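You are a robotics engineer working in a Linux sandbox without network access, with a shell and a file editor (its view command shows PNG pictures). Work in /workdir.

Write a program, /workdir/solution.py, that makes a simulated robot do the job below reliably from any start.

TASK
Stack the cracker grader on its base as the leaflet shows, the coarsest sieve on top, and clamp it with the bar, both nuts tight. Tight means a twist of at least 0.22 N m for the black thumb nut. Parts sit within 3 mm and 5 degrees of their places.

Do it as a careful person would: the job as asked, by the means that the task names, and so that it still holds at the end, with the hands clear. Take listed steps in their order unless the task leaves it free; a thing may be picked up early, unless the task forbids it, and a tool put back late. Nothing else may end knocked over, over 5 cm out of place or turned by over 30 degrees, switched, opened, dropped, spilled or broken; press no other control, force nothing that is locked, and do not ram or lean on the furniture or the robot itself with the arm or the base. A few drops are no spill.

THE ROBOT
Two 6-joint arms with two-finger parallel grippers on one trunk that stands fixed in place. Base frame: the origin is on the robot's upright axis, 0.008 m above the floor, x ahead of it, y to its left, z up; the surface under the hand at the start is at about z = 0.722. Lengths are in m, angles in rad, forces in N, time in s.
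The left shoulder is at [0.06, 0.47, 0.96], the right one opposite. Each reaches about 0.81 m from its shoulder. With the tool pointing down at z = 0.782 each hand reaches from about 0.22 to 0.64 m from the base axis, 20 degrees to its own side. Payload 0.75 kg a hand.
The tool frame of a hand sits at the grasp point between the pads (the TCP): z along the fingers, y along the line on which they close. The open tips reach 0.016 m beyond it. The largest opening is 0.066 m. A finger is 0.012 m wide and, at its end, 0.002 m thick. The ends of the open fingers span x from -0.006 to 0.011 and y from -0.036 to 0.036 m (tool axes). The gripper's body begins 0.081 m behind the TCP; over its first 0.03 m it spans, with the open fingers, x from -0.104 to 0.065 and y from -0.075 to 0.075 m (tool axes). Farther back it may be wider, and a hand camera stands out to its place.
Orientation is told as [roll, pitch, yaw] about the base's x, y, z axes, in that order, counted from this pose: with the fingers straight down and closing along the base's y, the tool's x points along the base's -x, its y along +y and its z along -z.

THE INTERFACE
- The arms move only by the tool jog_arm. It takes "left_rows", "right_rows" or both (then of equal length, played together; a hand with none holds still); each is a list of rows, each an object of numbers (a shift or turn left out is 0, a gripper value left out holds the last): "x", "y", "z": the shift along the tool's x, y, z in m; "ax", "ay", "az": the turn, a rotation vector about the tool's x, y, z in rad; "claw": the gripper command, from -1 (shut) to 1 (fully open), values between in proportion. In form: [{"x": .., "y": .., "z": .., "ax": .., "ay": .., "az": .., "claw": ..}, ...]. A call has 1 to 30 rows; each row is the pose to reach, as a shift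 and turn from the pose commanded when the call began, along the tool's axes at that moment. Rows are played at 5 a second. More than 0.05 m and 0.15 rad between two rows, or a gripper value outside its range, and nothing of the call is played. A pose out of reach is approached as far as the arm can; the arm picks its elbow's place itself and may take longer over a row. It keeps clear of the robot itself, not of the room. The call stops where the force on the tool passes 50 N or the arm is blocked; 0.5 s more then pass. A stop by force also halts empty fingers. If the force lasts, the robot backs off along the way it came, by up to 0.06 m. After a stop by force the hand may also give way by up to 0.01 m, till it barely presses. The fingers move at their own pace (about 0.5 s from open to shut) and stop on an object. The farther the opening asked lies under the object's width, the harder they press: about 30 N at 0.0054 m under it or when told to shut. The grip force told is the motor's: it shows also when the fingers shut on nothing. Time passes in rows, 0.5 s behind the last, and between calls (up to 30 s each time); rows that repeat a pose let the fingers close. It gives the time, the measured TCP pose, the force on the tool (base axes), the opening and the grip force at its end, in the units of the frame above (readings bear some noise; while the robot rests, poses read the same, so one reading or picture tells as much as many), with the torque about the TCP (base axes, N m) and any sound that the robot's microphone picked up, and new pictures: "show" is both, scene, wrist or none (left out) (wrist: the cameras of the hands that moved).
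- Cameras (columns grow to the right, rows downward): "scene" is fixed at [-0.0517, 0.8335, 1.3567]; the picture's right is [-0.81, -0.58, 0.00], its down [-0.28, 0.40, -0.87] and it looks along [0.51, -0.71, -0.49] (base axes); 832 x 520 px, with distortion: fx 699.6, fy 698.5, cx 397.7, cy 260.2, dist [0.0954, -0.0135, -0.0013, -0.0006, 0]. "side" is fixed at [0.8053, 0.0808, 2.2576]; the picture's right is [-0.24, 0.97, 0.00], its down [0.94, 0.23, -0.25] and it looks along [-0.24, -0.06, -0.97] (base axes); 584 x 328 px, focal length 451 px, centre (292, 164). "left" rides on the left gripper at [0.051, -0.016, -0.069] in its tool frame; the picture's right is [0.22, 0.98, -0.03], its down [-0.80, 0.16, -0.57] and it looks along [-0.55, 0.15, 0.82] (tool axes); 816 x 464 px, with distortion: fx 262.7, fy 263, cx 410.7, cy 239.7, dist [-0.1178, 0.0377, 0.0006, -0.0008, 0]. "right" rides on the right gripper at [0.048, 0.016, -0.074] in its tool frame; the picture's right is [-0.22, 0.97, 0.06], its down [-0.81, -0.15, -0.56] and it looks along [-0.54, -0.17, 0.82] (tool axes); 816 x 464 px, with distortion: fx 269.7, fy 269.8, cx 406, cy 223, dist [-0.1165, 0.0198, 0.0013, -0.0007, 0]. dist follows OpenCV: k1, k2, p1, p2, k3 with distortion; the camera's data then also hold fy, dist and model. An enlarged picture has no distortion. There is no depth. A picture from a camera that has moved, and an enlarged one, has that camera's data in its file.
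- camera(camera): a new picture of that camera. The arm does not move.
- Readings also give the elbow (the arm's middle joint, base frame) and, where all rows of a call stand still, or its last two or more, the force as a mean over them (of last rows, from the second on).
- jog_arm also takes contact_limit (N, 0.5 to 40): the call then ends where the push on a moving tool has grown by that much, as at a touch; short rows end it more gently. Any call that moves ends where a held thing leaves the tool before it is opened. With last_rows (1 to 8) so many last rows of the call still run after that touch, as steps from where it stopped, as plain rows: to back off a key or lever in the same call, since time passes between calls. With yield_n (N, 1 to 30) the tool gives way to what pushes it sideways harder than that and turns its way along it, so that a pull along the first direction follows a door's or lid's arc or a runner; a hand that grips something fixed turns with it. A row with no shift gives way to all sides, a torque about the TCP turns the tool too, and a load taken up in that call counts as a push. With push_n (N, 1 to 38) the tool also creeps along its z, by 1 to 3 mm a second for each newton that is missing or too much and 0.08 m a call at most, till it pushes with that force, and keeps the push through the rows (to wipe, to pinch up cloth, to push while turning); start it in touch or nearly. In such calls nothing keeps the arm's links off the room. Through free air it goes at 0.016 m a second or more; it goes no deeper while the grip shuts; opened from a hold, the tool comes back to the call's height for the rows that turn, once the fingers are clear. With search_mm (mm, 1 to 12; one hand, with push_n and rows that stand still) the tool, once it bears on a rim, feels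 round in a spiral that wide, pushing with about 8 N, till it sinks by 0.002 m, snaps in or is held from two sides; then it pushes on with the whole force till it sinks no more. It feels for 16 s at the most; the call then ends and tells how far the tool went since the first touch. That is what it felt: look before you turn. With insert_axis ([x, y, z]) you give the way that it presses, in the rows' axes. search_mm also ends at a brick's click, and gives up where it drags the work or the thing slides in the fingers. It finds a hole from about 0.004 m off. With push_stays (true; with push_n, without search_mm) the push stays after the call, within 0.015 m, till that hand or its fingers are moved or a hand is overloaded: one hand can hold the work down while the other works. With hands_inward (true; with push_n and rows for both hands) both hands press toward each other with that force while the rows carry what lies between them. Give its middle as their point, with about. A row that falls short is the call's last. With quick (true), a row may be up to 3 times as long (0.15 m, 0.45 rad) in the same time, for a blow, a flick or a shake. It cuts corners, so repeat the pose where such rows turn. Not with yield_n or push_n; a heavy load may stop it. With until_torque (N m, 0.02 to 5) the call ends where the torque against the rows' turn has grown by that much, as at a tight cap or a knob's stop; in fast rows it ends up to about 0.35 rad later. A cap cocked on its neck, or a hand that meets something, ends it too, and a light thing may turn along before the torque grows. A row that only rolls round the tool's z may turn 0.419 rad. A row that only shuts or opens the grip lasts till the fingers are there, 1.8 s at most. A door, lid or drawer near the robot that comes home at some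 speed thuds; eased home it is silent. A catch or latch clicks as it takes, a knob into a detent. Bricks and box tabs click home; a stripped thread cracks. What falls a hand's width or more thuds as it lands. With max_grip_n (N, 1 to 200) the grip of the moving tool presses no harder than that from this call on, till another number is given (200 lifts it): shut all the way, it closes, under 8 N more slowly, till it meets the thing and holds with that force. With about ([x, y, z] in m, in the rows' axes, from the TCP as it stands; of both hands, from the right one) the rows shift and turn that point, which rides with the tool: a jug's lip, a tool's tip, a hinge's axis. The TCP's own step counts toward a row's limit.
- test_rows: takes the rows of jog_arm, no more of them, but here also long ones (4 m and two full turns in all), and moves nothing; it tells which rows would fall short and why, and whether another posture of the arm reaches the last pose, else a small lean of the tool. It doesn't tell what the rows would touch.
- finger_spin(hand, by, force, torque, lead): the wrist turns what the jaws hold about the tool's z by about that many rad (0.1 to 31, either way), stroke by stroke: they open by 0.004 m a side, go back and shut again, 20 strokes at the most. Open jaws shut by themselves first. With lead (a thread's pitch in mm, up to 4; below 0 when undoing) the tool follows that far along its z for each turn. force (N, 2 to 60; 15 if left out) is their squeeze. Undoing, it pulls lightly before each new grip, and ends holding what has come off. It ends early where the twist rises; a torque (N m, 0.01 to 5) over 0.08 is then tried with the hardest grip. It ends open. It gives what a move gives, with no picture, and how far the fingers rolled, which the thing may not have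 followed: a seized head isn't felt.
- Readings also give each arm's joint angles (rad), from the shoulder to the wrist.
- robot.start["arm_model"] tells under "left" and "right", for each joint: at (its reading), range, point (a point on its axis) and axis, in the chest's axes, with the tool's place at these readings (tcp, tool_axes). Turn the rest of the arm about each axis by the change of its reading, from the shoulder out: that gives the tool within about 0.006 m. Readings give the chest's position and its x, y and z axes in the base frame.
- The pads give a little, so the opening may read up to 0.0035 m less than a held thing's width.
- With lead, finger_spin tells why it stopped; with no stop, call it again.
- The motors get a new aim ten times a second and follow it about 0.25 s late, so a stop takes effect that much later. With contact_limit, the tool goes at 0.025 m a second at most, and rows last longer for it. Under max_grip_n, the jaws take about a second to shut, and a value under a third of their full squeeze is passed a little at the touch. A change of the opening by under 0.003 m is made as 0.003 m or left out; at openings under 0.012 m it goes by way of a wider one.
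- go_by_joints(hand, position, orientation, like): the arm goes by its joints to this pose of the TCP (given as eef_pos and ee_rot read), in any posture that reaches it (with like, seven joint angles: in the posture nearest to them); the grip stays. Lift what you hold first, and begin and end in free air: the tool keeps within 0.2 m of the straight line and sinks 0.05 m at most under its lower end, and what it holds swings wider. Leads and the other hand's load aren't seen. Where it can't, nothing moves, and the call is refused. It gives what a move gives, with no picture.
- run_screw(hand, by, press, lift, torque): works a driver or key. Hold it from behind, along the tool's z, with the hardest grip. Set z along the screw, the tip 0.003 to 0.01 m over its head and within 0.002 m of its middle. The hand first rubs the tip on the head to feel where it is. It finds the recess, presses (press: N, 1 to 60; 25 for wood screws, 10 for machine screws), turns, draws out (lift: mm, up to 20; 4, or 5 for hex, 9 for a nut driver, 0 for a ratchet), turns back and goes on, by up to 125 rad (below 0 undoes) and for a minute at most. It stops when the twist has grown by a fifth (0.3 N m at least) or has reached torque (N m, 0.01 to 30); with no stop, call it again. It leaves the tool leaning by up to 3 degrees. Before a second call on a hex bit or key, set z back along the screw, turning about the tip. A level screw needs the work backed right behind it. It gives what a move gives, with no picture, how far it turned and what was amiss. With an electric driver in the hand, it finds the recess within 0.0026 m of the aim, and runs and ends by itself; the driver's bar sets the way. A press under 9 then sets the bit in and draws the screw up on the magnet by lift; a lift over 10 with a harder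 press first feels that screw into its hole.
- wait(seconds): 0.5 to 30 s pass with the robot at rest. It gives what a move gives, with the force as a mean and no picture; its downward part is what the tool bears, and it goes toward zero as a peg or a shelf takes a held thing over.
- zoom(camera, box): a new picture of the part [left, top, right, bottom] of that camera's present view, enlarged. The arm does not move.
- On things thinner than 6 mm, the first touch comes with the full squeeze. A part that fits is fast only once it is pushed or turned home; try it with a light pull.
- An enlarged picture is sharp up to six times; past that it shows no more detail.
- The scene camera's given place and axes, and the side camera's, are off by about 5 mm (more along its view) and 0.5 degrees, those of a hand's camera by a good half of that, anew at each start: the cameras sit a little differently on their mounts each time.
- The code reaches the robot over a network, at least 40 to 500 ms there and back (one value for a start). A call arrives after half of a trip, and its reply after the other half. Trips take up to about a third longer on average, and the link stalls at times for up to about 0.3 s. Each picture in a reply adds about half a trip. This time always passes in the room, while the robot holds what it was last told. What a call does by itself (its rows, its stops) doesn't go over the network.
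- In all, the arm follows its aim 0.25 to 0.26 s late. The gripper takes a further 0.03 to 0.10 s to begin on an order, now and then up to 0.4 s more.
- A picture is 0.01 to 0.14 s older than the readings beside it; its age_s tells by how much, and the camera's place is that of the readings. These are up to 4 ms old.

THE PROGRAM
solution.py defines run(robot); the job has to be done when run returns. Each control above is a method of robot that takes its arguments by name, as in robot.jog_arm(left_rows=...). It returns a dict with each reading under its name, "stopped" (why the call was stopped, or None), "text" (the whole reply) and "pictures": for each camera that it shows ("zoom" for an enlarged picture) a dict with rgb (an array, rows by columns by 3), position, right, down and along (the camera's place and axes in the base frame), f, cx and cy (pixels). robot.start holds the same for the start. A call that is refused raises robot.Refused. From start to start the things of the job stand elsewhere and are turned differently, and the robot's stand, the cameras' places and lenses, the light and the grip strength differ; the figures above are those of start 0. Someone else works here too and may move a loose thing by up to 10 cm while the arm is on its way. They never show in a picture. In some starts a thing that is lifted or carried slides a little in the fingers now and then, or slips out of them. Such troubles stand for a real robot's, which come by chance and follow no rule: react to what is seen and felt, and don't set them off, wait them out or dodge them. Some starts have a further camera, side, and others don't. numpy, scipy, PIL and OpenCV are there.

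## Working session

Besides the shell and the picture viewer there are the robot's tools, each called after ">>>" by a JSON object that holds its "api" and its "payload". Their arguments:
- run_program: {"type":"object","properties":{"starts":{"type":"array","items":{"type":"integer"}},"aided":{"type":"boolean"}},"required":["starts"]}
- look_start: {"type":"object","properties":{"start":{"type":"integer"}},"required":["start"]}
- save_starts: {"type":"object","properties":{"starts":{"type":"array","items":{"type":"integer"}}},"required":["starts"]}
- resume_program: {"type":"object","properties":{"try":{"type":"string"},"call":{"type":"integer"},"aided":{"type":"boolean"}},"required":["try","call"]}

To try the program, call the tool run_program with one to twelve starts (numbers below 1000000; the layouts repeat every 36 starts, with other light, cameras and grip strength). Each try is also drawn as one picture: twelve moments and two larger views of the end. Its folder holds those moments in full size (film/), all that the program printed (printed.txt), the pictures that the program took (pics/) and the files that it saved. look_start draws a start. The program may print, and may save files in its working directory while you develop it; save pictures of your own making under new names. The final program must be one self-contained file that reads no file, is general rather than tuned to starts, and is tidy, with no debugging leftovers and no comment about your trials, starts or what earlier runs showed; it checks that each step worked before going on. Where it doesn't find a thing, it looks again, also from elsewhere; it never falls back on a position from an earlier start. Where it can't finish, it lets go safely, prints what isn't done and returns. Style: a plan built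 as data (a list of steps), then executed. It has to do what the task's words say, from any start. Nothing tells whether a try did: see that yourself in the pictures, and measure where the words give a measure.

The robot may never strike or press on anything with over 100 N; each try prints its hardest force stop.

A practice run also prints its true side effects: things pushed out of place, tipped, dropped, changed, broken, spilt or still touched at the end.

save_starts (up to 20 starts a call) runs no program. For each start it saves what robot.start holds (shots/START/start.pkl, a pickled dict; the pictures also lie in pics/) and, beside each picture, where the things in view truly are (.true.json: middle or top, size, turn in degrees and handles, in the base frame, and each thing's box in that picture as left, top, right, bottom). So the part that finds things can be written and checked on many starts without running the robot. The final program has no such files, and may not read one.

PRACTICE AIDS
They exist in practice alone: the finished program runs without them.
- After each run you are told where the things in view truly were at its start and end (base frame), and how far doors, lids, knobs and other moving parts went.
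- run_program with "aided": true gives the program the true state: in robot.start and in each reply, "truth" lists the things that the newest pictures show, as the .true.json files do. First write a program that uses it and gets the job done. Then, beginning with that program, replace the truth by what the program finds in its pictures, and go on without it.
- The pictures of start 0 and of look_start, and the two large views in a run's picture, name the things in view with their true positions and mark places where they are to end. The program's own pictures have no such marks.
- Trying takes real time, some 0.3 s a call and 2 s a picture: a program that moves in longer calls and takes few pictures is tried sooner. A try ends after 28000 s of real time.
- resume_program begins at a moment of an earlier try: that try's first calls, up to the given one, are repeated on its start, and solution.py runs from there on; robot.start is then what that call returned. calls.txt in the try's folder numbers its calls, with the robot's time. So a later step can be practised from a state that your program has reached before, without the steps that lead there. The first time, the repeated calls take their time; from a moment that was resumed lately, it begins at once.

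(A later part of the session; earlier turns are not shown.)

>>> {"api": "run_program", "payload": {"starts": [5459,5496,5533,5570,5607,5644,5681,5718,5755,5792,5829,5866]}}

```text
start 5459: the program ran to its end; ended at 1785 s after 734 calls; force stops 0; side effects: none; picture: runs/047_start5459/film.png
truly, at the start (base frame, m): grader base middle [0.537, 0.113, 0.835], turned 95.0 degrees; crumb pan middle [0.513, -0.121, 0.754], turned -97.0 degrees; fine sieve middle [0.515, -0.33, 0.754], turned -87.0 degrees; medium sieve middle [0.398, 0.497, 0.754], turned -92.0 degrees; coarse sieve middle [0.386, 0.331, 0.754], turned -148.0 degrees; grader lid middle [0.594, 0.46, 0.75], turned 86.0 degrees; clamp bar middle [0.348, -0.142, 0.742], turned 72.0 degrees; black thumb nut middle [0.544, -0.251, 0.743], turned -40.0 degrees; black thumb nut middle [0.386, -0.256, 0.743], turned 31.0 degrees; grader parts board middle [0.456, -0.194, 0.732], turned -91.0 degrees; brown mailer left inner wall middle [0.349, -0.44, 0.73], turned to 0.0 degrees (shut 90.0, open 0.0); brown mailer left wall top middle [0.36, -0.467, 0.73], turned to 0.0 degrees (shut 90.0, open 0.0); brown mailer left back ear middle [0.453, -0.463, 0.73], turned to 0.0 degrees (shut 90.0, open 0.0); grader parts board middle [0.476, 0.395, 0.732], turned -94.0 degrees; brown mailer left outer wall middle [0.372, -0.495, 0.73], turned to 0.0 degrees (shut 90.0, open 0.0); brown mailer left lid wing middle [0.542, -0.443, 0.73], turned to 0.0 degrees (shut 90.0, open 0.0)
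truly, at the end (base frame, m): grader base middle [0.536, 0.112, 0.835], turned 95.0 degrees; crumb pan middle [0.536, 0.111, 0.794], turned 141.0 degrees; fine sieve middle [0.536, 0.112, 0.823], turned 41.0 degrees; medium sieve middle [0.536, 0.112, 0.851], turned 47.0 degrees; coarse sieve middle [0.536, 0.111, 0.88], turned 18.0 degrees; grader lid middle [0.538, 0.111, 0.904], turned 21.0 degrees; clamp bar middle [0.536, 0.111, 0.925], turned 95.0 degrees; black thumb nut middle [0.529, 0.199, 0.938], turned 142.0 degrees; black thumb nut middle [0.543, 0.026, 0.938], turned 10.0 degrees; brown mailer left wall top middle [0.36, -0.467, 0.73], turned to 0.0 degrees (shut 90.0, open 0.0); brown mailer left outer wall middle [0.372, -0.495, 0.73], turned to 0.0 degrees (shut 90.0, open 0.0); brown mailer left front ear middle [0.293, -0.531, 0.73], turned to -0.0 degrees (shut 90.0, open 0.0); brown mailer left inner wall middle [0.349, -0.44, 0.73], turned to 0.0 degrees (shut 90.0, open 0.0); brown mailer left back ear middle [0.453, -0.463, 0.73], turned to 0.0 degrees (shut 90.0, open 0.0); brown mailer middle [0.421, -0.61, 0.73], turned -67.0 degrees; brown mailer front wall middle [0.34, -0.644, 0.73], turned to 0.0 degrees (shut 90.0, open 0.0)
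truly, parts that move: brown mailer left inner wall turns from 90 (shut) to 0 (open) degrees: 0 at the start, 0 to 0 on the way, 0 at the end; brown mailer left wall top turns from 90 (shut) to 0 (open) degrees: 0 at the start, 0 to 0 on the way, 0 at the end; brown mailer left back ear turns from 90 (shut) to 0 (open) degrees: 0 at the start, 0 to 0 on the way, 0 at the end; brown mailer left outer wall turns from 90 (shut) to 0 (open) degrees: 0 at the start, 0 to 0 on the way, 0 at the end; brown mailer left lid wing turns from 90 (shut) to 0 (open) degrees: 0 at the start, 0 to 0 on the way, 0 at the end; brown mailer left front ear turns from 90 (shut) to 0 (open) degrees: -0 at the start, -0 to -0 on the way, -0 at the end; brown mailer front wall turns from 90 (shut) to 0 (open) degrees: 0 at the start, 0 to 0 on the way, 0 at the end; brown mailer back wall turns from 90 (shut) to 0 (open) degrees: -0 at the start, -0 to -0 on the way, -0 at the end
The grader is stacked and clamped.

start 5496: the program ran to its end; ended at 1429 s after 658 calls; force stops 0; side effects: none; picture: runs/047_start5496/film.png
truly, at the start (base frame, m): grader base middle [0.462, 0.132, 0.84], turned 173.0 degrees; crumb pan middle [0.565, 0.52, 0.763], turned 124.0 degrees; fine sieve middle [0.435, -0.093, 0.763], turned 81.0 degrees; medium sieve middle [0.506, -0.245, 0.763], turned 136.0 degrees; coarse sieve middle [0.346, 0.499, 0.763], turned -106.0 degrees; grader lid middle [0.402, 0.353, 0.758], turned 28.0 degrees; clamp bar middle [0.329, -0.154, 0.751], turned 89.0 degrees; black thumb nut middle [0.286, -0.025, 0.752], turned -38.0 degrees; black thumb nut middle [0.369, -0.221, 0.752], turned -118.0 degrees; grader parts board middle [0.431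, -0.159, 0.741], turned -88.0 degrees; grader parts board middle [0.439, 0.419, 0.741], turned -87.0 degrees
truly, at the end (base frame, m): grader base middle [0.461, 0.131, 0.84], turned 172.0 degrees; crumb pan middle [0.46, 0.132, 0.8], turned -9.0 degrees; fine sieve middle [0.461, 0.132, 0.828], turned 7.0 degrees; medium sieve middle [0.461, 0.132, 0.856], turned -125.0 degrees; coarse sieve middle [0.46, 0.132, 0.883], turned -54.0 degrees; grader lid middle [0.46, 0.133, 0.907], turned 149.0 degrees; clamp bar middle [0.462, 0.13, 0.927], turned 172.0 degrees; black thumb nut middle [0.378, 0.144, 0.939], turned -66.0 degrees; brown mailer middle [0.315, -0.555, 0.738], turned -117.0 degrees; brown mailer left outer wall middle [0.371, -0.443, 0.738], turned to 0.0 degrees (shut 90.0, open 0.0); brown mailer front wall middle [0.237, -0.515, 0.738], turned to 0.0 degrees (shut 90.0, open 0.0); brown mailer left front ear middle [0.293, -0.407, 0.738], turned to -0.0 degrees (shut 90.0, open 0.0); brown mailer left wall top middle [0.385, -0.416, 0.738], turned to 0.0 degrees (shut 90.0, open 0.0); brown mailer left back ear middle [0.448, -0.484, 0.738], turned to 0.0 degrees (shut 90.0, open 0.0); brown mailer back wall middle [0.394, -0.594, 0.738], turned to -0.0 degrees (shut 90.0, open 0.0); brown mailer left inner wall middle [0.398, -0.39, 0.738], turned to 0.0 degrees (shut 90.0, open 0.0)
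truly, parts that move: brown mailer left outer wall turns from 90 (shut) to 0 (open) degrees: 0 at the start, 0 to 0 on the way, 0 at the end; brown mailer front wall turns from 90 (shut) to 0 (open) degrees: 0 at the start, 0 to 0 on the way, 0 at the end; brown mailer left wall top turns from 90 (shut) to 0 (open) degrees: 0 at the start, 0 to 0 on the way, 0 at the end; brown mailer left front ear turns from 90 (shut) to 0 (open) degrees: -0 at the start, -0 to -0 on the way, -0 at the end; brown mailer back wall turns from 90 (shut) to 0 (open) degrees: -0 at the start, -0 to -0 on the way, -0 at the end; brown mailer left back ear turns from 90 (shut) to 0 (open) degrees: 0 at the start, 0 to 0 on the way, 0 at the end; brown mailer left inner wall turns from 90 (shut) to 0 (open) degrees: 0 at the start, 0 to 0 on the way, 0 at the end; brown mailer lid turns from 90 (shut) to 0 (open) degrees: -0 at the start, -0 to -0 on the way, -0 at the end
Trouble at 'set the second sieve on the first': the medium sieve is not where it was
The grader is stacked and clamped.

start 5533: the program ran to its end; ended at 1504 s after 647 calls; force stops 0; side effects: none; picture: runs/047_start5533/film.png
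truly, at the start (base frame, m): grader base middle [0.46, -0.001, 0.835], turned 101.0 degrees; crumb pan middle [0.57, 0.364, 0.752], turned 110.0 degrees; fine sieve middle [0.473, -0.374, 0.754], turned 50.0 degrees; medium sieve middle [0.462, -0.193, 0.754], turned 110.0 degrees; coarse sieve middle [0.324, 0.372, 0.754], turned 1.0 degrees; grader lid middle [0.364, 0.212, 0.749], turned -90.0 degrees; clamp bar middle [0.264, -0.196, 0.742], turned 96.0 degrees; black thumb nut middle [0.366, -0.28, 0.743], turned -143.0 degrees; black thumb nut middle [0.283, -0.38, 0.743], turned 135.0 degrees; grader parts board middle [0.401, -0.297, 0.732], turned -84.0 degrees; grader parts board middle [0.414, 0.298, 0.732], turned -88.0 degrees; brown mailer left lid wing middle [0.447, -0.563, 0.73], turned to 0.0 degrees (shut 90.0, open 0.0); brown mailer left back ear middle [0.375, -0.617, 0.73], turned to 0.0 degrees (shut 90.0, open 0.0)
truly, at the end (base frame, m): grader base middle [0.461, -0.001, 0.835], turned 102.0 degrees; crumb pan middle [0.461, -0.001, 0.793], turned 59.0 degrees; fine sieve middle [0.461, -0.001, 0.822], turned -30.0 degrees; medium sieve middle [0.461, -0.001, 0.851], turned 15.0 degrees; coarse sieve middle [0.462, -0.001, 0.88], turned 100.0 degrees; grader lid middle [0.462, 0.0, 0.904], turned 141.0 degrees; clamp bar middle [0.462, 0.0, 0.924], turned 102.0 degrees; black thumb nut middle [0.443, 0.084, 0.937], turned -28.0 degrees; black thumb nut middle [0.478, -0.086, 0.937], turned -90.0 degrees; brown mailer left lid wing middle [0.447, -0.563, 0.73], turned to 0.0 degrees (shut 90.0, open 0.0); brown mailer left back ear middle [0.375, -0.617, 0.73], turned to 0.0 degrees (shut 90.0, open 0.0); brown mailer left inner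 wall middle [0.27, -0.638, 0.73], turned to 0.0 degrees (shut 90.0, open 0.0); brown mailer left wall top middle [0.291, -0.658, 0.73], turned to 0.0 degrees (shut 90.0, open 0.0); brown mailer left outer wall middle [0.313, -0.678, 0.73], turned to 0.0 degrees (shut 90.0, open 0.0); grader parts board middle [0.401, -0.297, 0.732], turned -84.0 degrees; grader parts board middle [0.414, 0.298, 0.732], turned -88.0 degrees
truly, parts that move: brown mailer left lid wing turns from 90 (shut) to 0 (open) degrees: 0 at the start, 0 to 0 on the way, 0 at the end; brown mailer left back ear turns from 90 (shut) to 0 (open) degrees: 0 at the start, 0 to 0 on the way, 0 at the end; brown mailer left inner wall turns from 90 (shut) to 0 (open) degrees: 0 at the start, 0 to 0 on the way, 0 at the end; brown mailer left wall top turns from 90 (shut) to 0 (open) degrees: 0 at the start, 0 to 0 on the way, 0 at the end; brown mailer left outer wall turns from 90 (shut) to 0 (open) degrees: 0 at the start, 0 to 0 on the way, 0 at the end; brown mailer lid turns from 90 (shut) to 0 (open) degrees: -0 at the start, -0 to -0 on the way, -0 at the end; brown mailer tuck flap turns from 90 (shut) to 0 (open) degrees: -0 at the start, -0 to -0 on the way, -0 at the end; brown mailer back wall turns from 90 (shut) to 0 (open) degrees: -0 at the start, -0 to -0 on the way, -0 at the end
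Trouble at 'start the second nut': the nut is not where it was
The grader is stacked and clamped.

start 5570: the program ran to its end; ended at 1282 s after 566 calls; force stops 0; side effects: none; picture: runs/047_start5570/film.png
truly, at the start (base frame, m): grader base middle [0.434, -0.045, 0.83], turned -85.0 degrees; crumb pan middle [0.421, 0.324, 0.758], turned -129.0 degrees; fine sieve middle [0.596, 0.289, 0.758], turned 161.0 degrees; medium sieve middle [0.358, 0.197, 0.758], turned -112.0 degrees; coarse sieve middle [0.568, -0.456, 0.758], turned 138.0 degrees; grader lid middle [0.484, -0.265, 0.754], turned -176.0 degrees; clamp bar middle [0.324, -0.368, 0.747], turned -92.0 degrees; black thumb nut middle [0.386, -0.268, 0.747], turned 64.0 degrees; black thumb nut middle [0.375, -0.406, 0.747], turned -53.0 degrees; grader parts board middle [0.434, -0.354, 0.737], turned -88.0 degrees; brown mailer left inner wall middle [0.373, -0.539, 0.734], turned to 0.0 degrees (shut 90.0, open 0.0); brown mailer left wall top middle [0.382, -0.567, 0.734], turned to 0.0 degrees (shut 90.0, open 0.0); brown mailer left outer wall middle [0.39, -0.596, 0.734], turned to 0.0 degrees (shut 90.0, open 0.0); brown mailer left back ear middle [0.474, -0.575, 0.734], turned to 0.0 degrees (shut 90.0, open 0.0); brown mailer left front ear middle [0.308, -0.623, 0.734], turned to -0.0 degrees (shut 90.0, open 0.0); brown mailer left lid wing middle [0.565, -0.564, 0.734], turned to 0.0 degrees (shut 90.0, open 0.0)
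truly, at the end (base frame, m): grader base middle [0.434, -0.045, 0.83], turned -84.0 degrees; crumb pan middle [0.434, -0.044, 0.792], turned -23.0 degrees; fine sieve middle [0.433, -0.044, 0.818], turned 148.0 degrees; medium sieve middle [0.434, -0.044, 0.845], turned 13.0 degrees; coarse sieve middle [0.434, -0.044, 0.871], turned 102.0 degrees; grader lid middle [0.434, -0.044, 0.893], turned 57.0 degrees; clamp bar middle [0.434, -0.045, 0.911], turned 96.0 degrees; black thumb nut middle [0.442, -0.123, 0.923], turned -35.0 degrees; brown mailer left inner wall middle [0.373, -0.539, 0.734], turned to 0.0 degrees (shut 90.0, open 0.0); brown mailer left wall top middle [0.382, -0.567, 0.734], turned to 0.0 degrees (shut 90.0, open 0.0); brown mailer left outer wall middle [0.39, -0.596, 0.734], turned to 0.0 degrees (shut 90.0, open 0.0); brown mailer left front ear middle [0.308, -0.623, 0.734], turned to -0.0 degrees (shut 90.0, open 0.0); brown mailer left back ear middle [0.474, -0.575, 0.734], turned to 0.0 degrees (shut 90.0, open 0.0); grader parts board middle [0.434, -0.354, 0.737], turned -88.0 degrees; brown mailer left lid wing middle [0.565, -0.564, 0.734], turned to 0.0 degrees (shut 90.0, open 0.0); brown mailer middle [0.425, -0.716, 0.734], turned -74.0 degrees
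truly, parts that move: brown mailer left inner wall turns from 90 (shut) to 0 (open) degrees: 0 at the start, 0 to 0 on the way, 0 at the end; brown mailer left wall top turns from 90 (shut) to 0 (open) degrees: 0 at the start, 0 to 0 on the way, 0 at the end; brown mailer left outer wall turns from 90 (shut) to 0 (open) degrees: 0 at the start, 0 to 0 on the way, 0 at the end; brown mailer left back ear turns from 90 (shut) to 0 (open) degrees: 0 at the start, 0 to 0 on the way, 0 at the end; brown mailer left front ear turns from 90 (shut) to 0 (open) degrees: -0 at the start, -0 to -0 on the way, -0 at the end; brown mailer left lid wing turns from 90 (shut) to 0 (open) degrees: 0 at the start, 0 to 0 on the way, 0 at the end; brown mailer front wall turns from 90 (shut) to 0 (open) degrees: 0 at the start, 0 to 0 on the way, 0 at the end; brown mailer back wall turns from 90 (shut) to 0 (open) degrees: -0 at the start, -0 to -0 on the way, -0 at the end
The grader is stacked and clamped.

start 5607: the program ran to its end; ended at 1666 s after 792 calls; force stops 0; side effects: none; picture: runs/047_start5607/film.png
truly, at the start (base frame, m): grader base middle [0.543, 0.004, 0.818], turned -40.0 degrees; crumb pan middle [0.642, 0.365, 0.747], turned 63.0 degrees; fine sieve middle [0.49, 0.224, 0.747], turned 170.0 degrees; medium sieve middle [0.586, -0.395, 0.747], turned -128.0 degrees; coarse sieve middle [0.444, 0.385, 0.747], turned 81.0 degrees; grader lid middle [0.551, -0.18, 0.743], turned -5.0 degrees; clamp bar middle [0.364, -0.263, 0.737], turned 85.0 degrees; black thumb nut middle [0.44, -0.155, 0.737], turned 157.0 degrees; black thumb nut middle [0.423, -0.357, 0.737], turned -180.0 degrees; grader parts board middle [0.513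, 0.307, 0.727], turned -88.0 degrees; grader parts board middle [0.493, -0.277, 0.727], turned -90.0 degrees
truly, at the end (base frame, m): grader base middle [0.544, -0.015, 0.818], turned -47.0 degrees; crumb pan middle [0.545, -0.015, 0.781], turned -18.0 degrees; fine sieve middle [0.544, -0.014, 0.807], turned 59.0 degrees; medium sieve middle [0.544, -0.014, 0.833], turned -49.0 degrees; coarse sieve middle [0.544, -0.013, 0.859], turned -102.0 degrees; grader lid middle [0.545, -0.014, 0.881], turned -32.0 degrees; clamp bar middle [0.545, -0.016, 0.899], turned -47.0 degrees; black thumb nut middle [0.491, 0.041, 0.911], turned -96.0 degrees; black thumb nut middle [0.598, -0.072, 0.911], turned 108.0 degrees; brown mailer left inner wall middle [0.328, -0.61, 0.724], turned to 0.0 degrees (shut 90.0, open 0.0); brown mailer left wall top middle [0.347, -0.633, 0.724], turned to 0.0 degrees (shut 90.0, open 0.0); brown mailer left back ear middle [0.435, -0.604, 0.724], turned to 0.0 degrees (shut 90.0, open 0.0); brown mailer left outer wall middle [0.366, -0.656, 0.724], turned to 0.0 degrees (shut 90.0, open 0.0); brown mailer left lid wing middle [0.514, -0.559, 0.724], turned to 0.0 degrees (shut 90.0, open 0.0); brown mailer left front ear middle [0.301, -0.713, 0.724], turned to -0.0 degrees (shut 90.0, open 0.0); grader parts board middle [0.513, 0.307, 0.727], turned -88.0 degrees
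truly, parts that move: brown mailer left inner wall turns from 90 (shut) to 0 (open) degrees: 0 at the start, 0 to 0 on the way, 0 at the end; brown mailer left wall top turns from 90 (shut) to 0 (open) degrees: 0 at the start, 0 to 0 on the way, 0 at the end; brown mailer left back ear turns from 90 (shut) to 0 (open) degrees: 0 at the start, 0 to 0 on the way, 0 at the end; brown mailer left outer wall turns from 90 (shut) to 0 (open) degrees: 0 at the start, 0 to 0 on the way, 0 at the end; brown mailer left lid wing turns from 90 (shut) to 0 (open) degrees: 0 at the start, 0 to 0 on the way, 0 at the end; brown mailer left front ear turns from 90 (shut) to 0 (open) degrees: -0 at the start, -0 to -0 on the way, -0 at the end; brown mailer back wall turns from 90 (shut) to 0 (open) degrees: -0 at the start, -0 to -0 on the way, -0 at the end; brown mailer lid turns from 90 (shut) to 0 (open) degrees: -0 at the start, -0 to -0 on the way, -0 at the end
Trouble at 'tighten the second nut': the right hand has no room to turn the nut
The grader is stacked and clamped.

start 5644: the program ran to its end; ended at 1620 s after 713 calls; force stops 0; side effects: none; picture: runs/047_start5644/film.png
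truly, at the start (base frame, m): grader base middle [0.512, 0.151, 0.829], turned -79.0 degrees; crumb pan middle [0.618, -0.298, 0.754], turned -90.0 degrees; fine sieve middle [0.393, 0.321, 0.754], turned 103.0 degrees; medium sieve middle [0.611, -0.13, 0.754], turned 133.0 degrees; coarse sieve middle [0.379, 0.489, 0.754], turned -86.0 degrees; grader lid middle [0.575, 0.496, 0.749], turned 152.0 degrees; clamp bar middle [0.406, -0.182, 0.742], turned 90.0 degrees; black thumb nut middle [0.395, 0.032, 0.734], turned -69.0 degrees; black thumb nut middle [0.49, -0.26, 0.743], turned -4.0 degrees; grader parts board middle [0.458, 0.42, 0.732], turned -86.0 degrees; grader parts board middle [0.537, -0.175, 0.732], turned -90.0 degrees
truly, at the end (base frame, m): grader base middle [0.506, 0.152, 0.829], turned -81.0 degrees; crumb pan middle [0.506, 0.151, 0.79], turned 81.0 degrees; fine sieve middle [0.506, 0.152, 0.817], turned -49.0 degrees; medium sieve middle [0.506, 0.152, 0.845], turned -57.0 degrees; coarse sieve middle [0.507, 0.152, 0.872], turned 110.0 degrees; grader lid middle [0.507, 0.152, 0.895], turned 119.0 degrees; clamp bar middle [0.505, 0.151, 0.915], turned 99.0 degrees; black thumb nut middle [0.493, 0.233, 0.927], turned 67.0 degrees; black thumb nut middle [0.518, 0.07, 0.927], turned 3.0 degrees; brown mailer right front ear middle [0.337, -0.537, 0.729], turned to -0.0 degrees (shut 90.0, open 0.0); brown mailer front wall middle [0.431, -0.46, 0.729], turned to 0.0 degrees (shut 90.0, open 0.0); brown mailer right outer wall middle [0.389, -0.607, 0.729], turned to 0.0 degrees (shut 90.0, open 0.0); brown mailer right wall top middle [0.366, -0.626, 0.729], turned to 0.0 degrees (shut 90.0, open 0.0); brown mailer middle [0.486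, -0.528, 0.729], turned -141.0 degrees; grader parts board middle [0.458, 0.42, 0.732], turned -86.0 degrees; brown mailer right inner wall middle [0.343, -0.644, 0.729], turned to 0.0 degrees (shut 90.0, open 0.0)
truly, parts that move: brown mailer right front ear turns from 90 (shut) to 0 (open) degrees: -0 at the start, -0 to -0 on the way, -0 at the end; brown mailer front wall turns from 90 (shut) to 0 (open) degrees: 0 at the start, 0 to 0 on the way, 0 at the end; brown mailer right outer wall turns from 90 (shut) to 0 (open) degrees: 0 at the start, 0 to 0 on the way, 0 at the end; brown mailer right wall top turns from 90 (shut) to 0 (open) degrees: 0 at the start, 0 to 0 on the way, 0 at the end; brown mailer right inner wall turns from 90 (shut) to 0 (open) degrees: 0 at the start, 0 to 0 on the way, 0 at the end; brown mailer right back ear turns from 90 (shut) to 0 (open) degrees: 0 at the start, 0 to 0 on the way, 0 at the end; brown mailer left front ear turns from 90 (shut) to 0 (open) degrees: -0 at the start, -0 to -0 on the way, -0 at the end; brown mailer left outer wall turns from 90 (shut) to 0 (open) degrees: 0 at the start, 0 to 0 on the way, 0 at the end
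The grader is stacked and clamped.

start 5681: the program ran to its end; ended at 1464 s after 620 calls; force stops 0; side effects: none; picture: runs/047_start5681/film.png
truly, at the start (base frame, m): grader base middle [0.346, 0.036, 0.837], turned 91.0 degrees; crumb pan middle [0.477, 0.453, 0.758], turned -87.0 degrees; medium sieve middle [0.299, 0.268, 0.758], turned 38.0 degrees; fine sieve middle [0.514, -0.144, 0.758], turned 151.0 degrees; coarse sieve middle [0.574, -0.34, 0.758], turned -14.0 degrees; grader lid middle [0.287, 0.414, 0.754], turned -97.0 degrees; clamp bar middle [0.37, -0.255, 0.747], turned 98.0 degrees; black thumb nut middle [0.393, -0.138, 0.747], turned 151.0 degrees; black thumb nut middle [0.427, -0.313, 0.747], turned -122.0 degrees; grader parts board middle [0.473, -0.233, 0.737], turned -80.0 degrees; brown mailer left inner wall middle [0.452, -0.449, 0.734], turned to 0.0 degrees (shut 90.0, open 0.0); brown mailer left wall top middle [0.445, -0.478, 0.734], turned to 0.0 degrees (shut 90.0, open 0.0); brown mailer left front ear middle [0.353, -0.489, 0.734], turned to -0.0 degrees (shut 90.0, open 0.0); brown mailer left outer wall middle [0.438, -0.507, 0.734], turned to 0.0 degrees (shut 90.0, open 0.0); brown mailer left back ear middle [0.521, -0.531, 0.734], turned to 0.0 degrees (shut 90.0, open 0.0); grader parts board middle [0.356, 0.348, 0.737], turned -84.0 degrees
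truly, at the end (base frame, m): grader base middle [0.347, 0.036, 0.837], turned 90.0 degrees; crumb pan middle [0.348, 0.036, 0.796], turned 34.0 degrees; medium sieve middle [0.347, 0.036, 0.825], turned -108.0 degrees; fine sieve middle [0.347, 0.035, 0.853], turned 164.0 degrees; coarse sieve middle [0.347, 0.035, 0.881], turned -2.0 degrees; grader lid middle [0.348, 0.035, 0.905], turned 3.0 degrees; clamp bar middle [0.348, 0.037, 0.925], turned -90.0 degrees; black thumb nut middle [0.347, 0.121, 0.937], turned 160.0 degrees; black thumb nut middle [0.348, -0.048, 0.937], turned 110.0 degrees; brown mailer left front ear middle [0.353, -0.489, 0.734], turned to -0.0 degrees (shut 90.0, open 0.0); brown mailer front wall middle [0.322, -0.607, 0.734], turned to 0.0 degrees (shut 90.0, open 0.0); brown mailer left outer wall middle [0.438, -0.507, 0.734], turned to 0.0 degrees (shut 90.0, open 0.0); brown mailer left wall top middle [0.445, -0.478, 0.734], turned to 0.0 degrees (shut 90.0, open 0.0); grader parts board middle [0.356, 0.348, 0.737], turned -84.0 degrees; brown mailer left inner wall middle [0.452, -0.449, 0.734], turned to 0.0 degrees (shut 90.0, open 0.0); brown mailer middle [0.407, -0.628, 0.734], turned -104.0 degrees
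truly, parts that move: brown mailer left inner wall turns from 90 (shut) to 0 (open) degrees: 0 at the start, 0 to 0 on the way, 0 at the end; brown mailer left wall top turns from 90 (shut) to 0 (open) degrees: 0 at the start, 0 to 0 on the way, 0 at the end; brown mailer left front ear turns from 90 (shut) to 0 (open) degrees: -0 at the start, -0 to -0 on the way, -0 at the end; brown mailer left outer wall turns from 90 (shut) to 0 (open) degrees: 0 at the start, 0 to 0 on the way, 0 at the end; brown mailer left back ear turns from 90 (shut) to 0 (open) degrees: 0 at the start, 0 to 0 on the way, 0 at the end; brown mailer front wall turns from 90 (shut) to 0 (open) degrees: 0 at the start, 0 to 0 on the way, 0 at the end; brown mailer back wall turns from 90 (shut) to 0 (open) degrees: -0 at the start, -0 to -0 on the way, -0 at the end; brown mailer left lid wing turns from 90 (shut) to 0 (open) degrees: 0 at the start, 0 to 0 on the way, 0 at the end
The grader is stacked and clamped.

start 5718: the program ran to its end; ended at 1751 s after 712 calls; force stops 0; side effects: none; picture: runs/047_start5718/film.png
truly, at the start (base frame, m): grader base middle [0.453, 0.097, 0.831], turned 5.0 degrees; crumb pan middle [0.394, 0.463, 0.757], turned 133.0 degrees; fine sieve middle [0.594, -0.311, 0.757], turned -30.0 degrees; medium sieve middle [0.394, 0.32, 0.757], turned -2.0 degrees; coarse sieve middle [0.561, 0.467, 0.757], turned 155.0 degrees; grader lid middle [0.474, -0.132, 0.753], turned -66.0 degrees; clamp bar middle [0.346, -0.216, 0.746], turned 91.0 degrees; black thumb nut middle [0.32, -0.026, 0.738], turned 71.0 degrees; black thumb nut middle [0.42, -0.257, 0.746], turned -139.0 degrees; grader parts board middle [0.434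, -0.2, 0.736], turned -78.0 degrees; brown mailer left inner wall middle [0.366, -0.468, 0.733], turned to 0.0 degrees (shut 90.0, open 0.0); brown mailer left wall top middle [0.379, -0.494, 0.733], turned to 0.0 degrees (shut 90.0, open 0.0)
truly, at the end (base frame, m): grader base middle [0.454, 0.097, 0.831], turned 6.0 degrees; crumb pan middle [0.454, 0.096, 0.792], turned -140.0 degrees; fine sieve middle [0.453, 0.097, 0.819], turned 56.0 degrees; medium sieve middle [0.454, 0.096, 0.846], turned 51.0 degrees; coarse sieve middle [0.454, 0.096, 0.873], turned -10.0 degrees; grader lid middle [0.454, 0.096, 0.896], turned 20.0 degrees; clamp bar middle [0.454, 0.096, 0.915], turned -174.0 degrees; black thumb nut middle [0.534, 0.105, 0.927], turned -40.0 degrees; black thumb nut middle [0.373, 0.089, 0.927], turned 39.0 degrees; brown mailer left inner wall middle [0.366, -0.468, 0.733], turned to 0.0 degrees (shut 90.0, open 0.0); brown mailer left wall top middle [0.379, -0.494, 0.733], turned to 0.0 degrees (shut 90.0, open 0.0); brown mailer left outer wall middle [0.392, -0.521, 0.733], turned to 0.0 degrees (shut 90.0, open 0.0); brown mailer left front ear middle [0.316, -0.563, 0.733], turned to -0.0 degrees (shut 90.0, open 0.0); brown mailer left back ear middle [0.471, -0.485, 0.733], turned to 0.0 degrees (shut 90.0, open 0.0); brown mailer middle [0.449, -0.633, 0.733], turned -63.0 degrees; brown mailer front wall middle [0.37, -0.672, 0.733], turned to 0.0 degrees (shut 90.0, open 0.0)
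truly, parts that move: brown mailer left inner wall turns from 90 (shut) to 0 (open) degrees: 0 at the start, 0 to 0 on the way, 0 at the end; brown mailer left wall top turns from 90 (shut) to 0 (open) degrees: 0 at the start, 0 to 0 on the way, 0 at the end; brown mailer left front ear turns from 90 (shut) to 0 (open) degrees: -0 at the start, -0 to -0 on the way, -0 at the end; brown mailer left outer wall turns from 90 (shut) to 0 (open) degrees: 0 at the start, 0 to 0 on the way, 0 at the end; brown mailer left back ear turns from 90 (shut) to 0 (open) degrees: 0 at the start, 0 to 0 on the way, 0 at the end; brown mailer front wall turns from 90 (shut) to 0 (open) degrees: 0 at the start, 0 to 0 on the way, 0 at the end; brown mailer left lid wing turns from 90 (shut) to 0 (open) degrees: 0 at the start, 0 to 0 on the way, 0 at the end; brown mailer back wall turns from 90 (shut) to 0 (open) degrees: -0 at the start, -0 to -0 on the way, -0 at the end
Trouble at 'set the pan on the base': the fingers do not get around the pan
Trouble at 'set the coarse sieve on top': the coarse sieve is not where it was
The grader is stacked and clamped.

start 5755: the program ran to its end; ended at 1637 s after 699 calls; force stops 0; side effects: none; picture: runs/047_start5755/film.png
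truly, at the start (base frame, m): grader base middle [0.42, 0.105, 0.818], turned -143.0 degrees; crumb pan middle [0.54, -0.122, 0.746], turned -157.0 degrees; fine sieve middle [0.539, -0.353, 0.744], turned 120.0 degrees; medium sieve middle [0.296, 0.433, 0.746], turned -32.0 degrees; coarse sieve middle [0.323, 0.294, 0.746], turned -66.0 degrees; grader lid middle [0.477, 0.522, 0.742], turned 74.0 degrees; clamp bar middle [0.369, -0.195, 0.735], turned 88.0 degrees; black thumb nut middle [0.435, -0.125, 0.736], turned 163.0 degrees; black thumb nut middle [0.418, -0.26, 0.736], turned -57.0 degrees; grader parts board middle [0.469, -0.192, 0.726], turned -86.0 degrees; brown mailer left inner wall middle [0.44, -0.407, 0.723], turned to 0.0 degrees (shut 90.0, open 0.0); brown mailer left wall top middle [0.438, -0.436, 0.723], turned to 0.0 degrees (shut 90.0, open 0.0); brown mailer left front ear middle [0.349, -0.462, 0.723], turned to -0.0 degrees (shut 90.0, open 0.0); brown mailer left outer wall middle [0.436, -0.466, 0.723], turned to 0.0 degrees (shut 90.0, open 0.0); grader parts board middle [0.378, 0.387, 0.726], turned -82.0 degrees; brown mailer left back ear middle [0.522, -0.475, 0.723], turned to 0.0 degrees (shut 90.0, open 0.0)
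truly, at the end (base frame, m): grader base middle [0.419, 0.107, 0.818], turned -144.0 degrees; crumb pan middle [0.418, 0.107, 0.781], turned -119.0 degrees; fine sieve middle [0.418, 0.106, 0.807], turned -97.0 degrees; medium sieve middle [0.419, 0.106, 0.833], turned 2.0 degrees; coarse sieve middle [0.419, 0.106, 0.859], turned 49.0 degrees; grader lid middle [0.419, 0.107, 0.881], turned 0.0 degrees; clamp bar middle [0.419, 0.107, 0.899], turned -144.0 degrees; black thumb nut middle [0.482, 0.153, 0.911], turned 66.0 degrees; black thumb nut middle [0.355, 0.061, 0.911], turned 0.0 degrees; brown mailer left front ear middle [0.347, -0.464, 0.723], turned to -0.0 degrees (shut 90.0, open 0.0); brown mailer front wall middle [0.338, -0.586, 0.723], turned to 0.0 degrees (shut 90.0, open 0.0); brown mailer left outer wall middle [0.434, -0.467, 0.723], turned to 0.0 degrees (shut 90.0, open 0.0); brown mailer left wall top middle [0.436, -0.437, 0.723], turned to 0.0 degrees (shut 90.0, open 0.0); grader parts board middle [0.378, 0.387, 0.726], turned -82.0 degrees; brown mailer left inner wall middle [0.437, -0.408, 0.723], turned to 0.0 degrees (shut 90.0, open 0.0); brown mailer middle [0.425, -0.592, 0.723], turned -94.0 degrees
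truly, parts that move: brown mailer left inner wall turns from 90 (shut) to 0 (open) degrees: 0 at the start, 0 to 0 on the way, 0 at the end; brown mailer left wall top turns from 90 (shut) to 0 (open) degrees: 0 at the start, 0 to 0 on the way, 0 at the end; brown mailer left front ear turns from 90 (shut) to 0 (open) degrees: -0 at the start, -0 to -0 on the way, -0 at the end; brown mailer left outer wall turns from 90 (shut) to 0 (open) degrees: 0 at the start, 0 to 0 on the way, 0 at the end; brown mailer left back ear turns from 90 (shut) to 0 (open) degrees: 0 at the start, 0 to 0 on the way, 0 at the end; brown mailer front wall turns from 90 (shut) to 0 (open) degrees: 0 at the start, 0 to 0 on the way, 0 at the end; brown mailer right front ear turns from 90 (shut) to 0 (open) degrees: -0 at the start, -0 to -0 on the way, -0 at the end; brown mailer back wall turns from 90 (shut) to 0 (open) degrees: -0 at the start, -0 to -0 on the way, -0 at the end
Trouble at 'set the pan on the base': the pan does not sit right
The grader is stacked and clamped.

start 5792: the program ran to its end; ended at 1721 s after 734 calls; force stops 0; side effects: none; picture: runs/047_start5792/film.png
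truly, at the start (base frame, m): grader base middle [0.397, 0.106, 0.824], turned 169.0 degrees; crumb pan middle [0.43, -0.099, 0.747], turned -121.0 degrees; fine sieve middle [0.35, 0.485, 0.747], turned -89.0 degrees; medium sieve middle [0.493, 0.448, 0.747], turned 108.0 degrees; coarse sieve middle [0.468, -0.3, 0.747], turned -173.0 degrees; grader lid middle [0.427, 0.302, 0.743], turned -57.0 degrees; clamp bar middle [0.274, -0.168, 0.736], turned 85.0 degrees; black thumb nut middle [0.334, -0.085, 0.736], turned -6.0 degrees; black thumb nut middle [0.351, -0.219, 0.736], turned 161.0 degrees; grader parts board middle [0.379, -0.181, 0.726], turned -90.0 degrees; grader leaflet middle [0.678, 0.023, 0.854], turned -87.0 degrees
truly, at the end (base frame, m): grader base middle [0.397, 0.106, 0.824], turned 169.0 degrees; crumb pan middle [0.397, 0.107, 0.784], turned -43.0 degrees; fine sieve middle [0.396, 0.107, 0.812], turned -89.0 degrees; medium sieve middle [0.395, 0.107, 0.839], turned 70.0 degrees; coarse sieve middle [0.396, 0.107, 0.867], turned -64.0 degrees; grader lid middle [0.395, 0.107, 0.89], turned -118.0 degrees; clamp bar middle [0.398, 0.106, 0.91], turned 169.0 degrees; black thumb nut middle [0.315, 0.122, 0.922], turned 122.0 degrees; black thumb nut middle [0.478, 0.091, 0.922], turned 140.0 degrees; brown mailer left front ear middle [0.293, -0.505, 0.723], turned to -0.0 degrees (shut 90.0, open 0.0); brown mailer left wall top middle [0.385, -0.52, 0.723], turned to 0.0 degrees (shut 90.0, open 0.0); brown mailer left outer wall middle [0.37, -0.546, 0.723], turned to 0.0 degrees (shut 90.0, open 0.0); brown mailer left inner wall middle [0.4, -0.494, 0.723], turned to 0.0 degrees (shut 90.0, open 0.0); grader parts board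 middle [0.399, 0.394, 0.726], turned -99.0 degrees; brown mailer left back ear middle [0.444, -0.592, 0.723], turned to 0.0 degrees (shut 90.0, open 0.0); brown mailer front wall middle [0.231, -0.61, 0.723], turned to 0.0 degrees (shut 90.0, open 0.0)
truly, parts that move: brown mailer left front ear turns from 90 (shut) to 0 (open) degrees: -0 at the start, -0 to -0 on the way, -0 at the end; brown mailer left wall top turns from 90 (shut) to 0 (open) degrees: 0 at the start, 0 to 0 on the way, 0 at the end; brown mailer left outer wall turns from 90 (shut) to 0 (open) degrees: 0 at the start, 0 to 0 on the way, 0 at the end; brown mailer left inner wall turns from 90 (shut) to 0 (open) degrees: 0 at the start, 0 to 0 on the way, 0 at the end; brown mailer left back ear turns from 90 (shut) to 0 (open) degrees: 0 at the start, 0 to 0 on the way, 0 at the end; brown mailer front wall turns from 90 (shut) to 0 (open) degrees: 0 at the start, 0 to 0 on the way, 0 at the end; brown mailer left lid wing turns from 90 (shut) to 0 (open) degrees: 0 at the start, 0 to 0 on the way, 0 at the end
Trouble at 'set the coarse sieve on top': the coarse sieve and the base are not seen where they should be
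Trouble at 'set the coarse sieve on top': the coarse sieve and the base are not seen where they should be
Trouble at 'set the coarse sieve on top': the coarse sieve and the base are not seen where they should be
Trouble at 'start the second nut': the nut is not where it was
The grader is stacked and clamped.

start 5829: the program ran to its end; ended at 1466 s after 613 calls; force stops 0; side effects: none; picture: runs/047_start5829/film.png
truly, at the start (base frame, m): grader base middle [0.405, 0.028, 0.84], turned 89.0 degrees; crumb pan middle [0.42, 0.242, 0.755], turned 36.0 degrees; fine sieve middle [0.594, 0.386, 0.755], turned -5.0 degrees; medium sieve middle [0.403, 0.389, 0.755], turned -94.0 degrees; coarse sieve middle [0.511, -0.202, 0.755], turned 173.0 degrees; grader lid middle [0.568, -0.408, 0.751], turned 127.0 degrees; clamp bar middle [0.346, -0.273, 0.743], turned 91.0 degrees; black thumb nut middle [0.402, -0.176, 0.744], turned 132.0 degrees; black thumb nut middle [0.4, -0.348, 0.744], turned -116.0 degrees; grader parts board middle [0.495, 0.318, 0.733], turned -94.0 degrees; grader parts board middle [0.448, -0.268, 0.733], turned -90.0 degrees
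truly, at the end (base frame, m): grader base middle [0.405, 0.028, 0.84], turned 89.0 degrees; crumb pan middle [0.406, 0.028, 0.797], turned -168.0 degrees; fine sieve middle [0.406, 0.029, 0.827], turned -33.0 degrees; medium sieve middle [0.405, 0.028, 0.857], turned 46.0 degrees; coarse sieve middle [0.405, 0.027, 0.887], turned 144.0 degrees; grader lid middle [0.405, 0.027, 0.912], turned 114.0 degrees; clamp bar middle [0.406, 0.028, 0.933], turned -91.0 degrees; black thumb nut middle [0.407, 0.118, 0.947], turned 53.0 degrees; black thumb nut middle [0.403, -0.062, 0.947], turned 68.0 degrees; brown mailer left back ear middle [0.344, -0.572, 0.73], turned to 0.0 degrees (shut 90.0, open 0.0); brown mailer left inner wall middle [0.243, -0.536, 0.73], turned to 0.0 degrees (shut 90.0, open 0.0); brown mailer left wall top middle [0.251, -0.564, 0.73], turned to 0.0 degrees (shut 90.0, open 0.0); brown mailer left lid wing middle [0.434, -0.563, 0.73], turned to 0.0 degrees (shut 90.0, open 0.0); brown mailer left outer wall middle [0.259, -0.593, 0.73], turned to 0.0 degrees (shut 90.0, open 0.0); brown mailer back wall middle [0.378, -0.689, 0.73], turned to -0.0 degrees (shut 90.0, open 0.0); brown mailer left front ear middle [0.177, -0.62, 0.73], turned to -0.0 degrees (shut 90.0, open 0.0)
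truly, parts that move: brown mailer left back ear turns from 90 (shut) to 0 (open) degrees: 0 at the start, 0 to 0 on the way, 0 at the end; brown mailer left inner wall turns from 90 (shut) to 0 (open) degrees: 0 at the start, 0 to 0 on the way, 0 at the end; brown mailer left wall top turns from 90 (shut) to 0 (open) degrees: 0 at the start, 0 to 0 on the way, 0 at the end; brown mailer left outer wall turns from 90 (shut) to 0 (open) degrees: 0 at the start, 0 to 0 on the way, 0 at the end; brown mailer left lid wing turns from 90 (shut) to 0 (open) degrees: 0 at the start, 0 to 0 on the way, 0 at the end; brown mailer left front ear turns from 90 (shut) to 0 (open) degrees: -0 at the start, -0 to -0 on the way, -0 at the end; brown mailer back wall turns from 90 (shut) to 0 (open) degrees: -0 at the start, -0 to -0 on the way, -0 at the end; brown mailer lid turns from 90 (shut) to 0 (open) degrees: -0 at the start, -0 to -0 on the way, -0 at the end
The grader is stacked and clamped.

start 5866: the program ran to its end; ended at 1670 s after 719 calls; force stops 0; side effects: none; picture: runs/047_start5866/film.png
truly, at the start (base frame, m): grader base middle [0.475, 0.126, 0.84], turned 47.0 degrees; crumb pan middle [0.265, 0.517, 0.761], turned -180.0 degrees; medium sieve middle [0.467, -0.099, 0.761], turned 124.0 degrees; fine sieve middle [0.302, 0.348, 0.761], turned -34.0 degrees; coarse sieve middle [0.458, 0.539, 0.761], turned 176.0 degrees; grader lid middle [0.53, -0.26, 0.757], turned 65.0 degrees; clamp bar middle [0.263, -0.154, 0.749], turned -86.0 degrees; black thumb nut middle [0.359, -0.102, 0.75], turned 91.0 degrees; black thumb nut middle [0.357, -0.241, 0.75], turned -77.0 degrees; grader parts board middle [0.396, -0.163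, 0.739], turned -87.0 degrees; grader parts board middle [0.374, 0.421, 0.739], turned -85.0 degrees
truly, at the end (base frame, m): grader base middle [0.475, 0.126, 0.84], turned 47.0 degrees; crumb pan middle [0.475, 0.127, 0.799], turned 2.0 degrees; medium sieve middle [0.476, 0.126, 0.828], turned 87.0 degrees; fine sieve middle [0.476, 0.127, 0.856], turned 136.0 degrees; coarse sieve middle [0.476, 0.126, 0.885], turned -57.0 degrees; grader lid middle [0.476, 0.125, 0.909], turned -88.0 degrees; clamp bar middle [0.476, 0.127, 0.929], turned -132.0 degrees; black thumb nut middle [0.533, 0.189, 0.942], turned -4.0 degrees; black thumb nut middle [0.417, 0.063, 0.942], turned 20.0 degrees; brown mailer left back ear middle [0.385, -0.5, 0.737], turned to 0.0 degrees (shut 90.0, open 0.0); brown mailer left wall top middle [0.31, -0.555, 0.737], turned to 0.0 degrees (shut 90.0, open 0.0); brown mailer left inner wall middle [0.285, -0.539, 0.737], turned to 0.0 degrees (shut 90.0, open 0.0); brown mailer left outer wall middle [0.335, -0.571, 0.737], turned to 0.0 degrees (shut 90.0, open 0.0); grader parts board middle [0.374, 0.421, 0.739], turned -85.0 degrees; brown mailer left lid wing middle [0.447, -0.434, 0.737], turned to 0.0 degrees (shut 90.0, open 0.0); brown mailer left front ear middle [0.29, -0.645, 0.737], turned to -0.0 degrees (shut 90.0, open 0.0)
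truly, parts that move: brown mailer left back ear turns from 90 (shut) to 0 (open) degrees: 0 at the start, 0 to 0 on the way, 0 at the end; brown mailer left wall top turns from 90 (shut) to 0 (open) degrees: 0 at the start, 0 to 0 on the way, 0 at the end; brown mailer left inner wall turns from 90 (shut) to 0 (open) degrees: 0 at the start, 0 to 0 on the way, 0 at the end; brown mailer left outer wall turns from 90 (shut) to 0 (open) degrees: 0 at the start, 0 to 0 on the way, 0 at the end; brown mailer left lid wing turns from 90 (shut) to 0 (open) degrees: 0 at the start, 0 to 0 on the way, 0 at the end; brown mailer left front ear turns from 90 (shut) to 0 (open) degrees: -0 at the start, -0 to -0 on the way, -0 at the end; brown mailer back wall turns from 90 (shut) to 0 (open) degrees: -0 at the start, -0 to -0 on the way, -0 at the end; brown mailer lid turns from 90 (shut) to 0 (open) degrees: -0 at the start, -0 to -0 on the way, -0 at the end
Trouble at 'set the second sieve on the first': the fine sieve is not where it was
The grader is stacked and clamped.
```

```bash
cd /workdir && for s in 5496 5570; do ls runs/047_start$s/pics | grep -v json | tail -6 | tr '\n' ' '; echo; ls runs/047_start$s/film | tail -4 | tr '\n' ' '; echo; done
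python3 - <<'E'
import cv2,glob,numpy as np,re
rows=[]
for s in (5496,5570):
    f=sorted([p for p in glob.glob(f'/workdir/runs/047_start{s}/pics/*') if not p.endswith('json')],key=lambda p:int(re.findall(r'(\d+)_',p.split('/')[-1])[0]))[-5:-1]
    rows.append(np.hstack([cv2.resize(cv2.imread(p),(490,280),interpolation=cv2.INTER_AREA) for p in f]))
cv2.imwrite('/tmp/v.png',np.vstack(rows))
E
```

```text
640_zoom.png 702_zoom.png 704_zoom.png 708_zoom.png 710_zoom.png 712_zoom.png 
08_907s.png 09_1064s.png 10_1251s.png 11_1429s.png 
558_zoom.png 609_zoom.png 611_zoom.png 614_zoom.png 617_zoom.png 619_zoom.png 
08_766s.png 09_949s.png 10_1112s.png 11_1282s.png 
```

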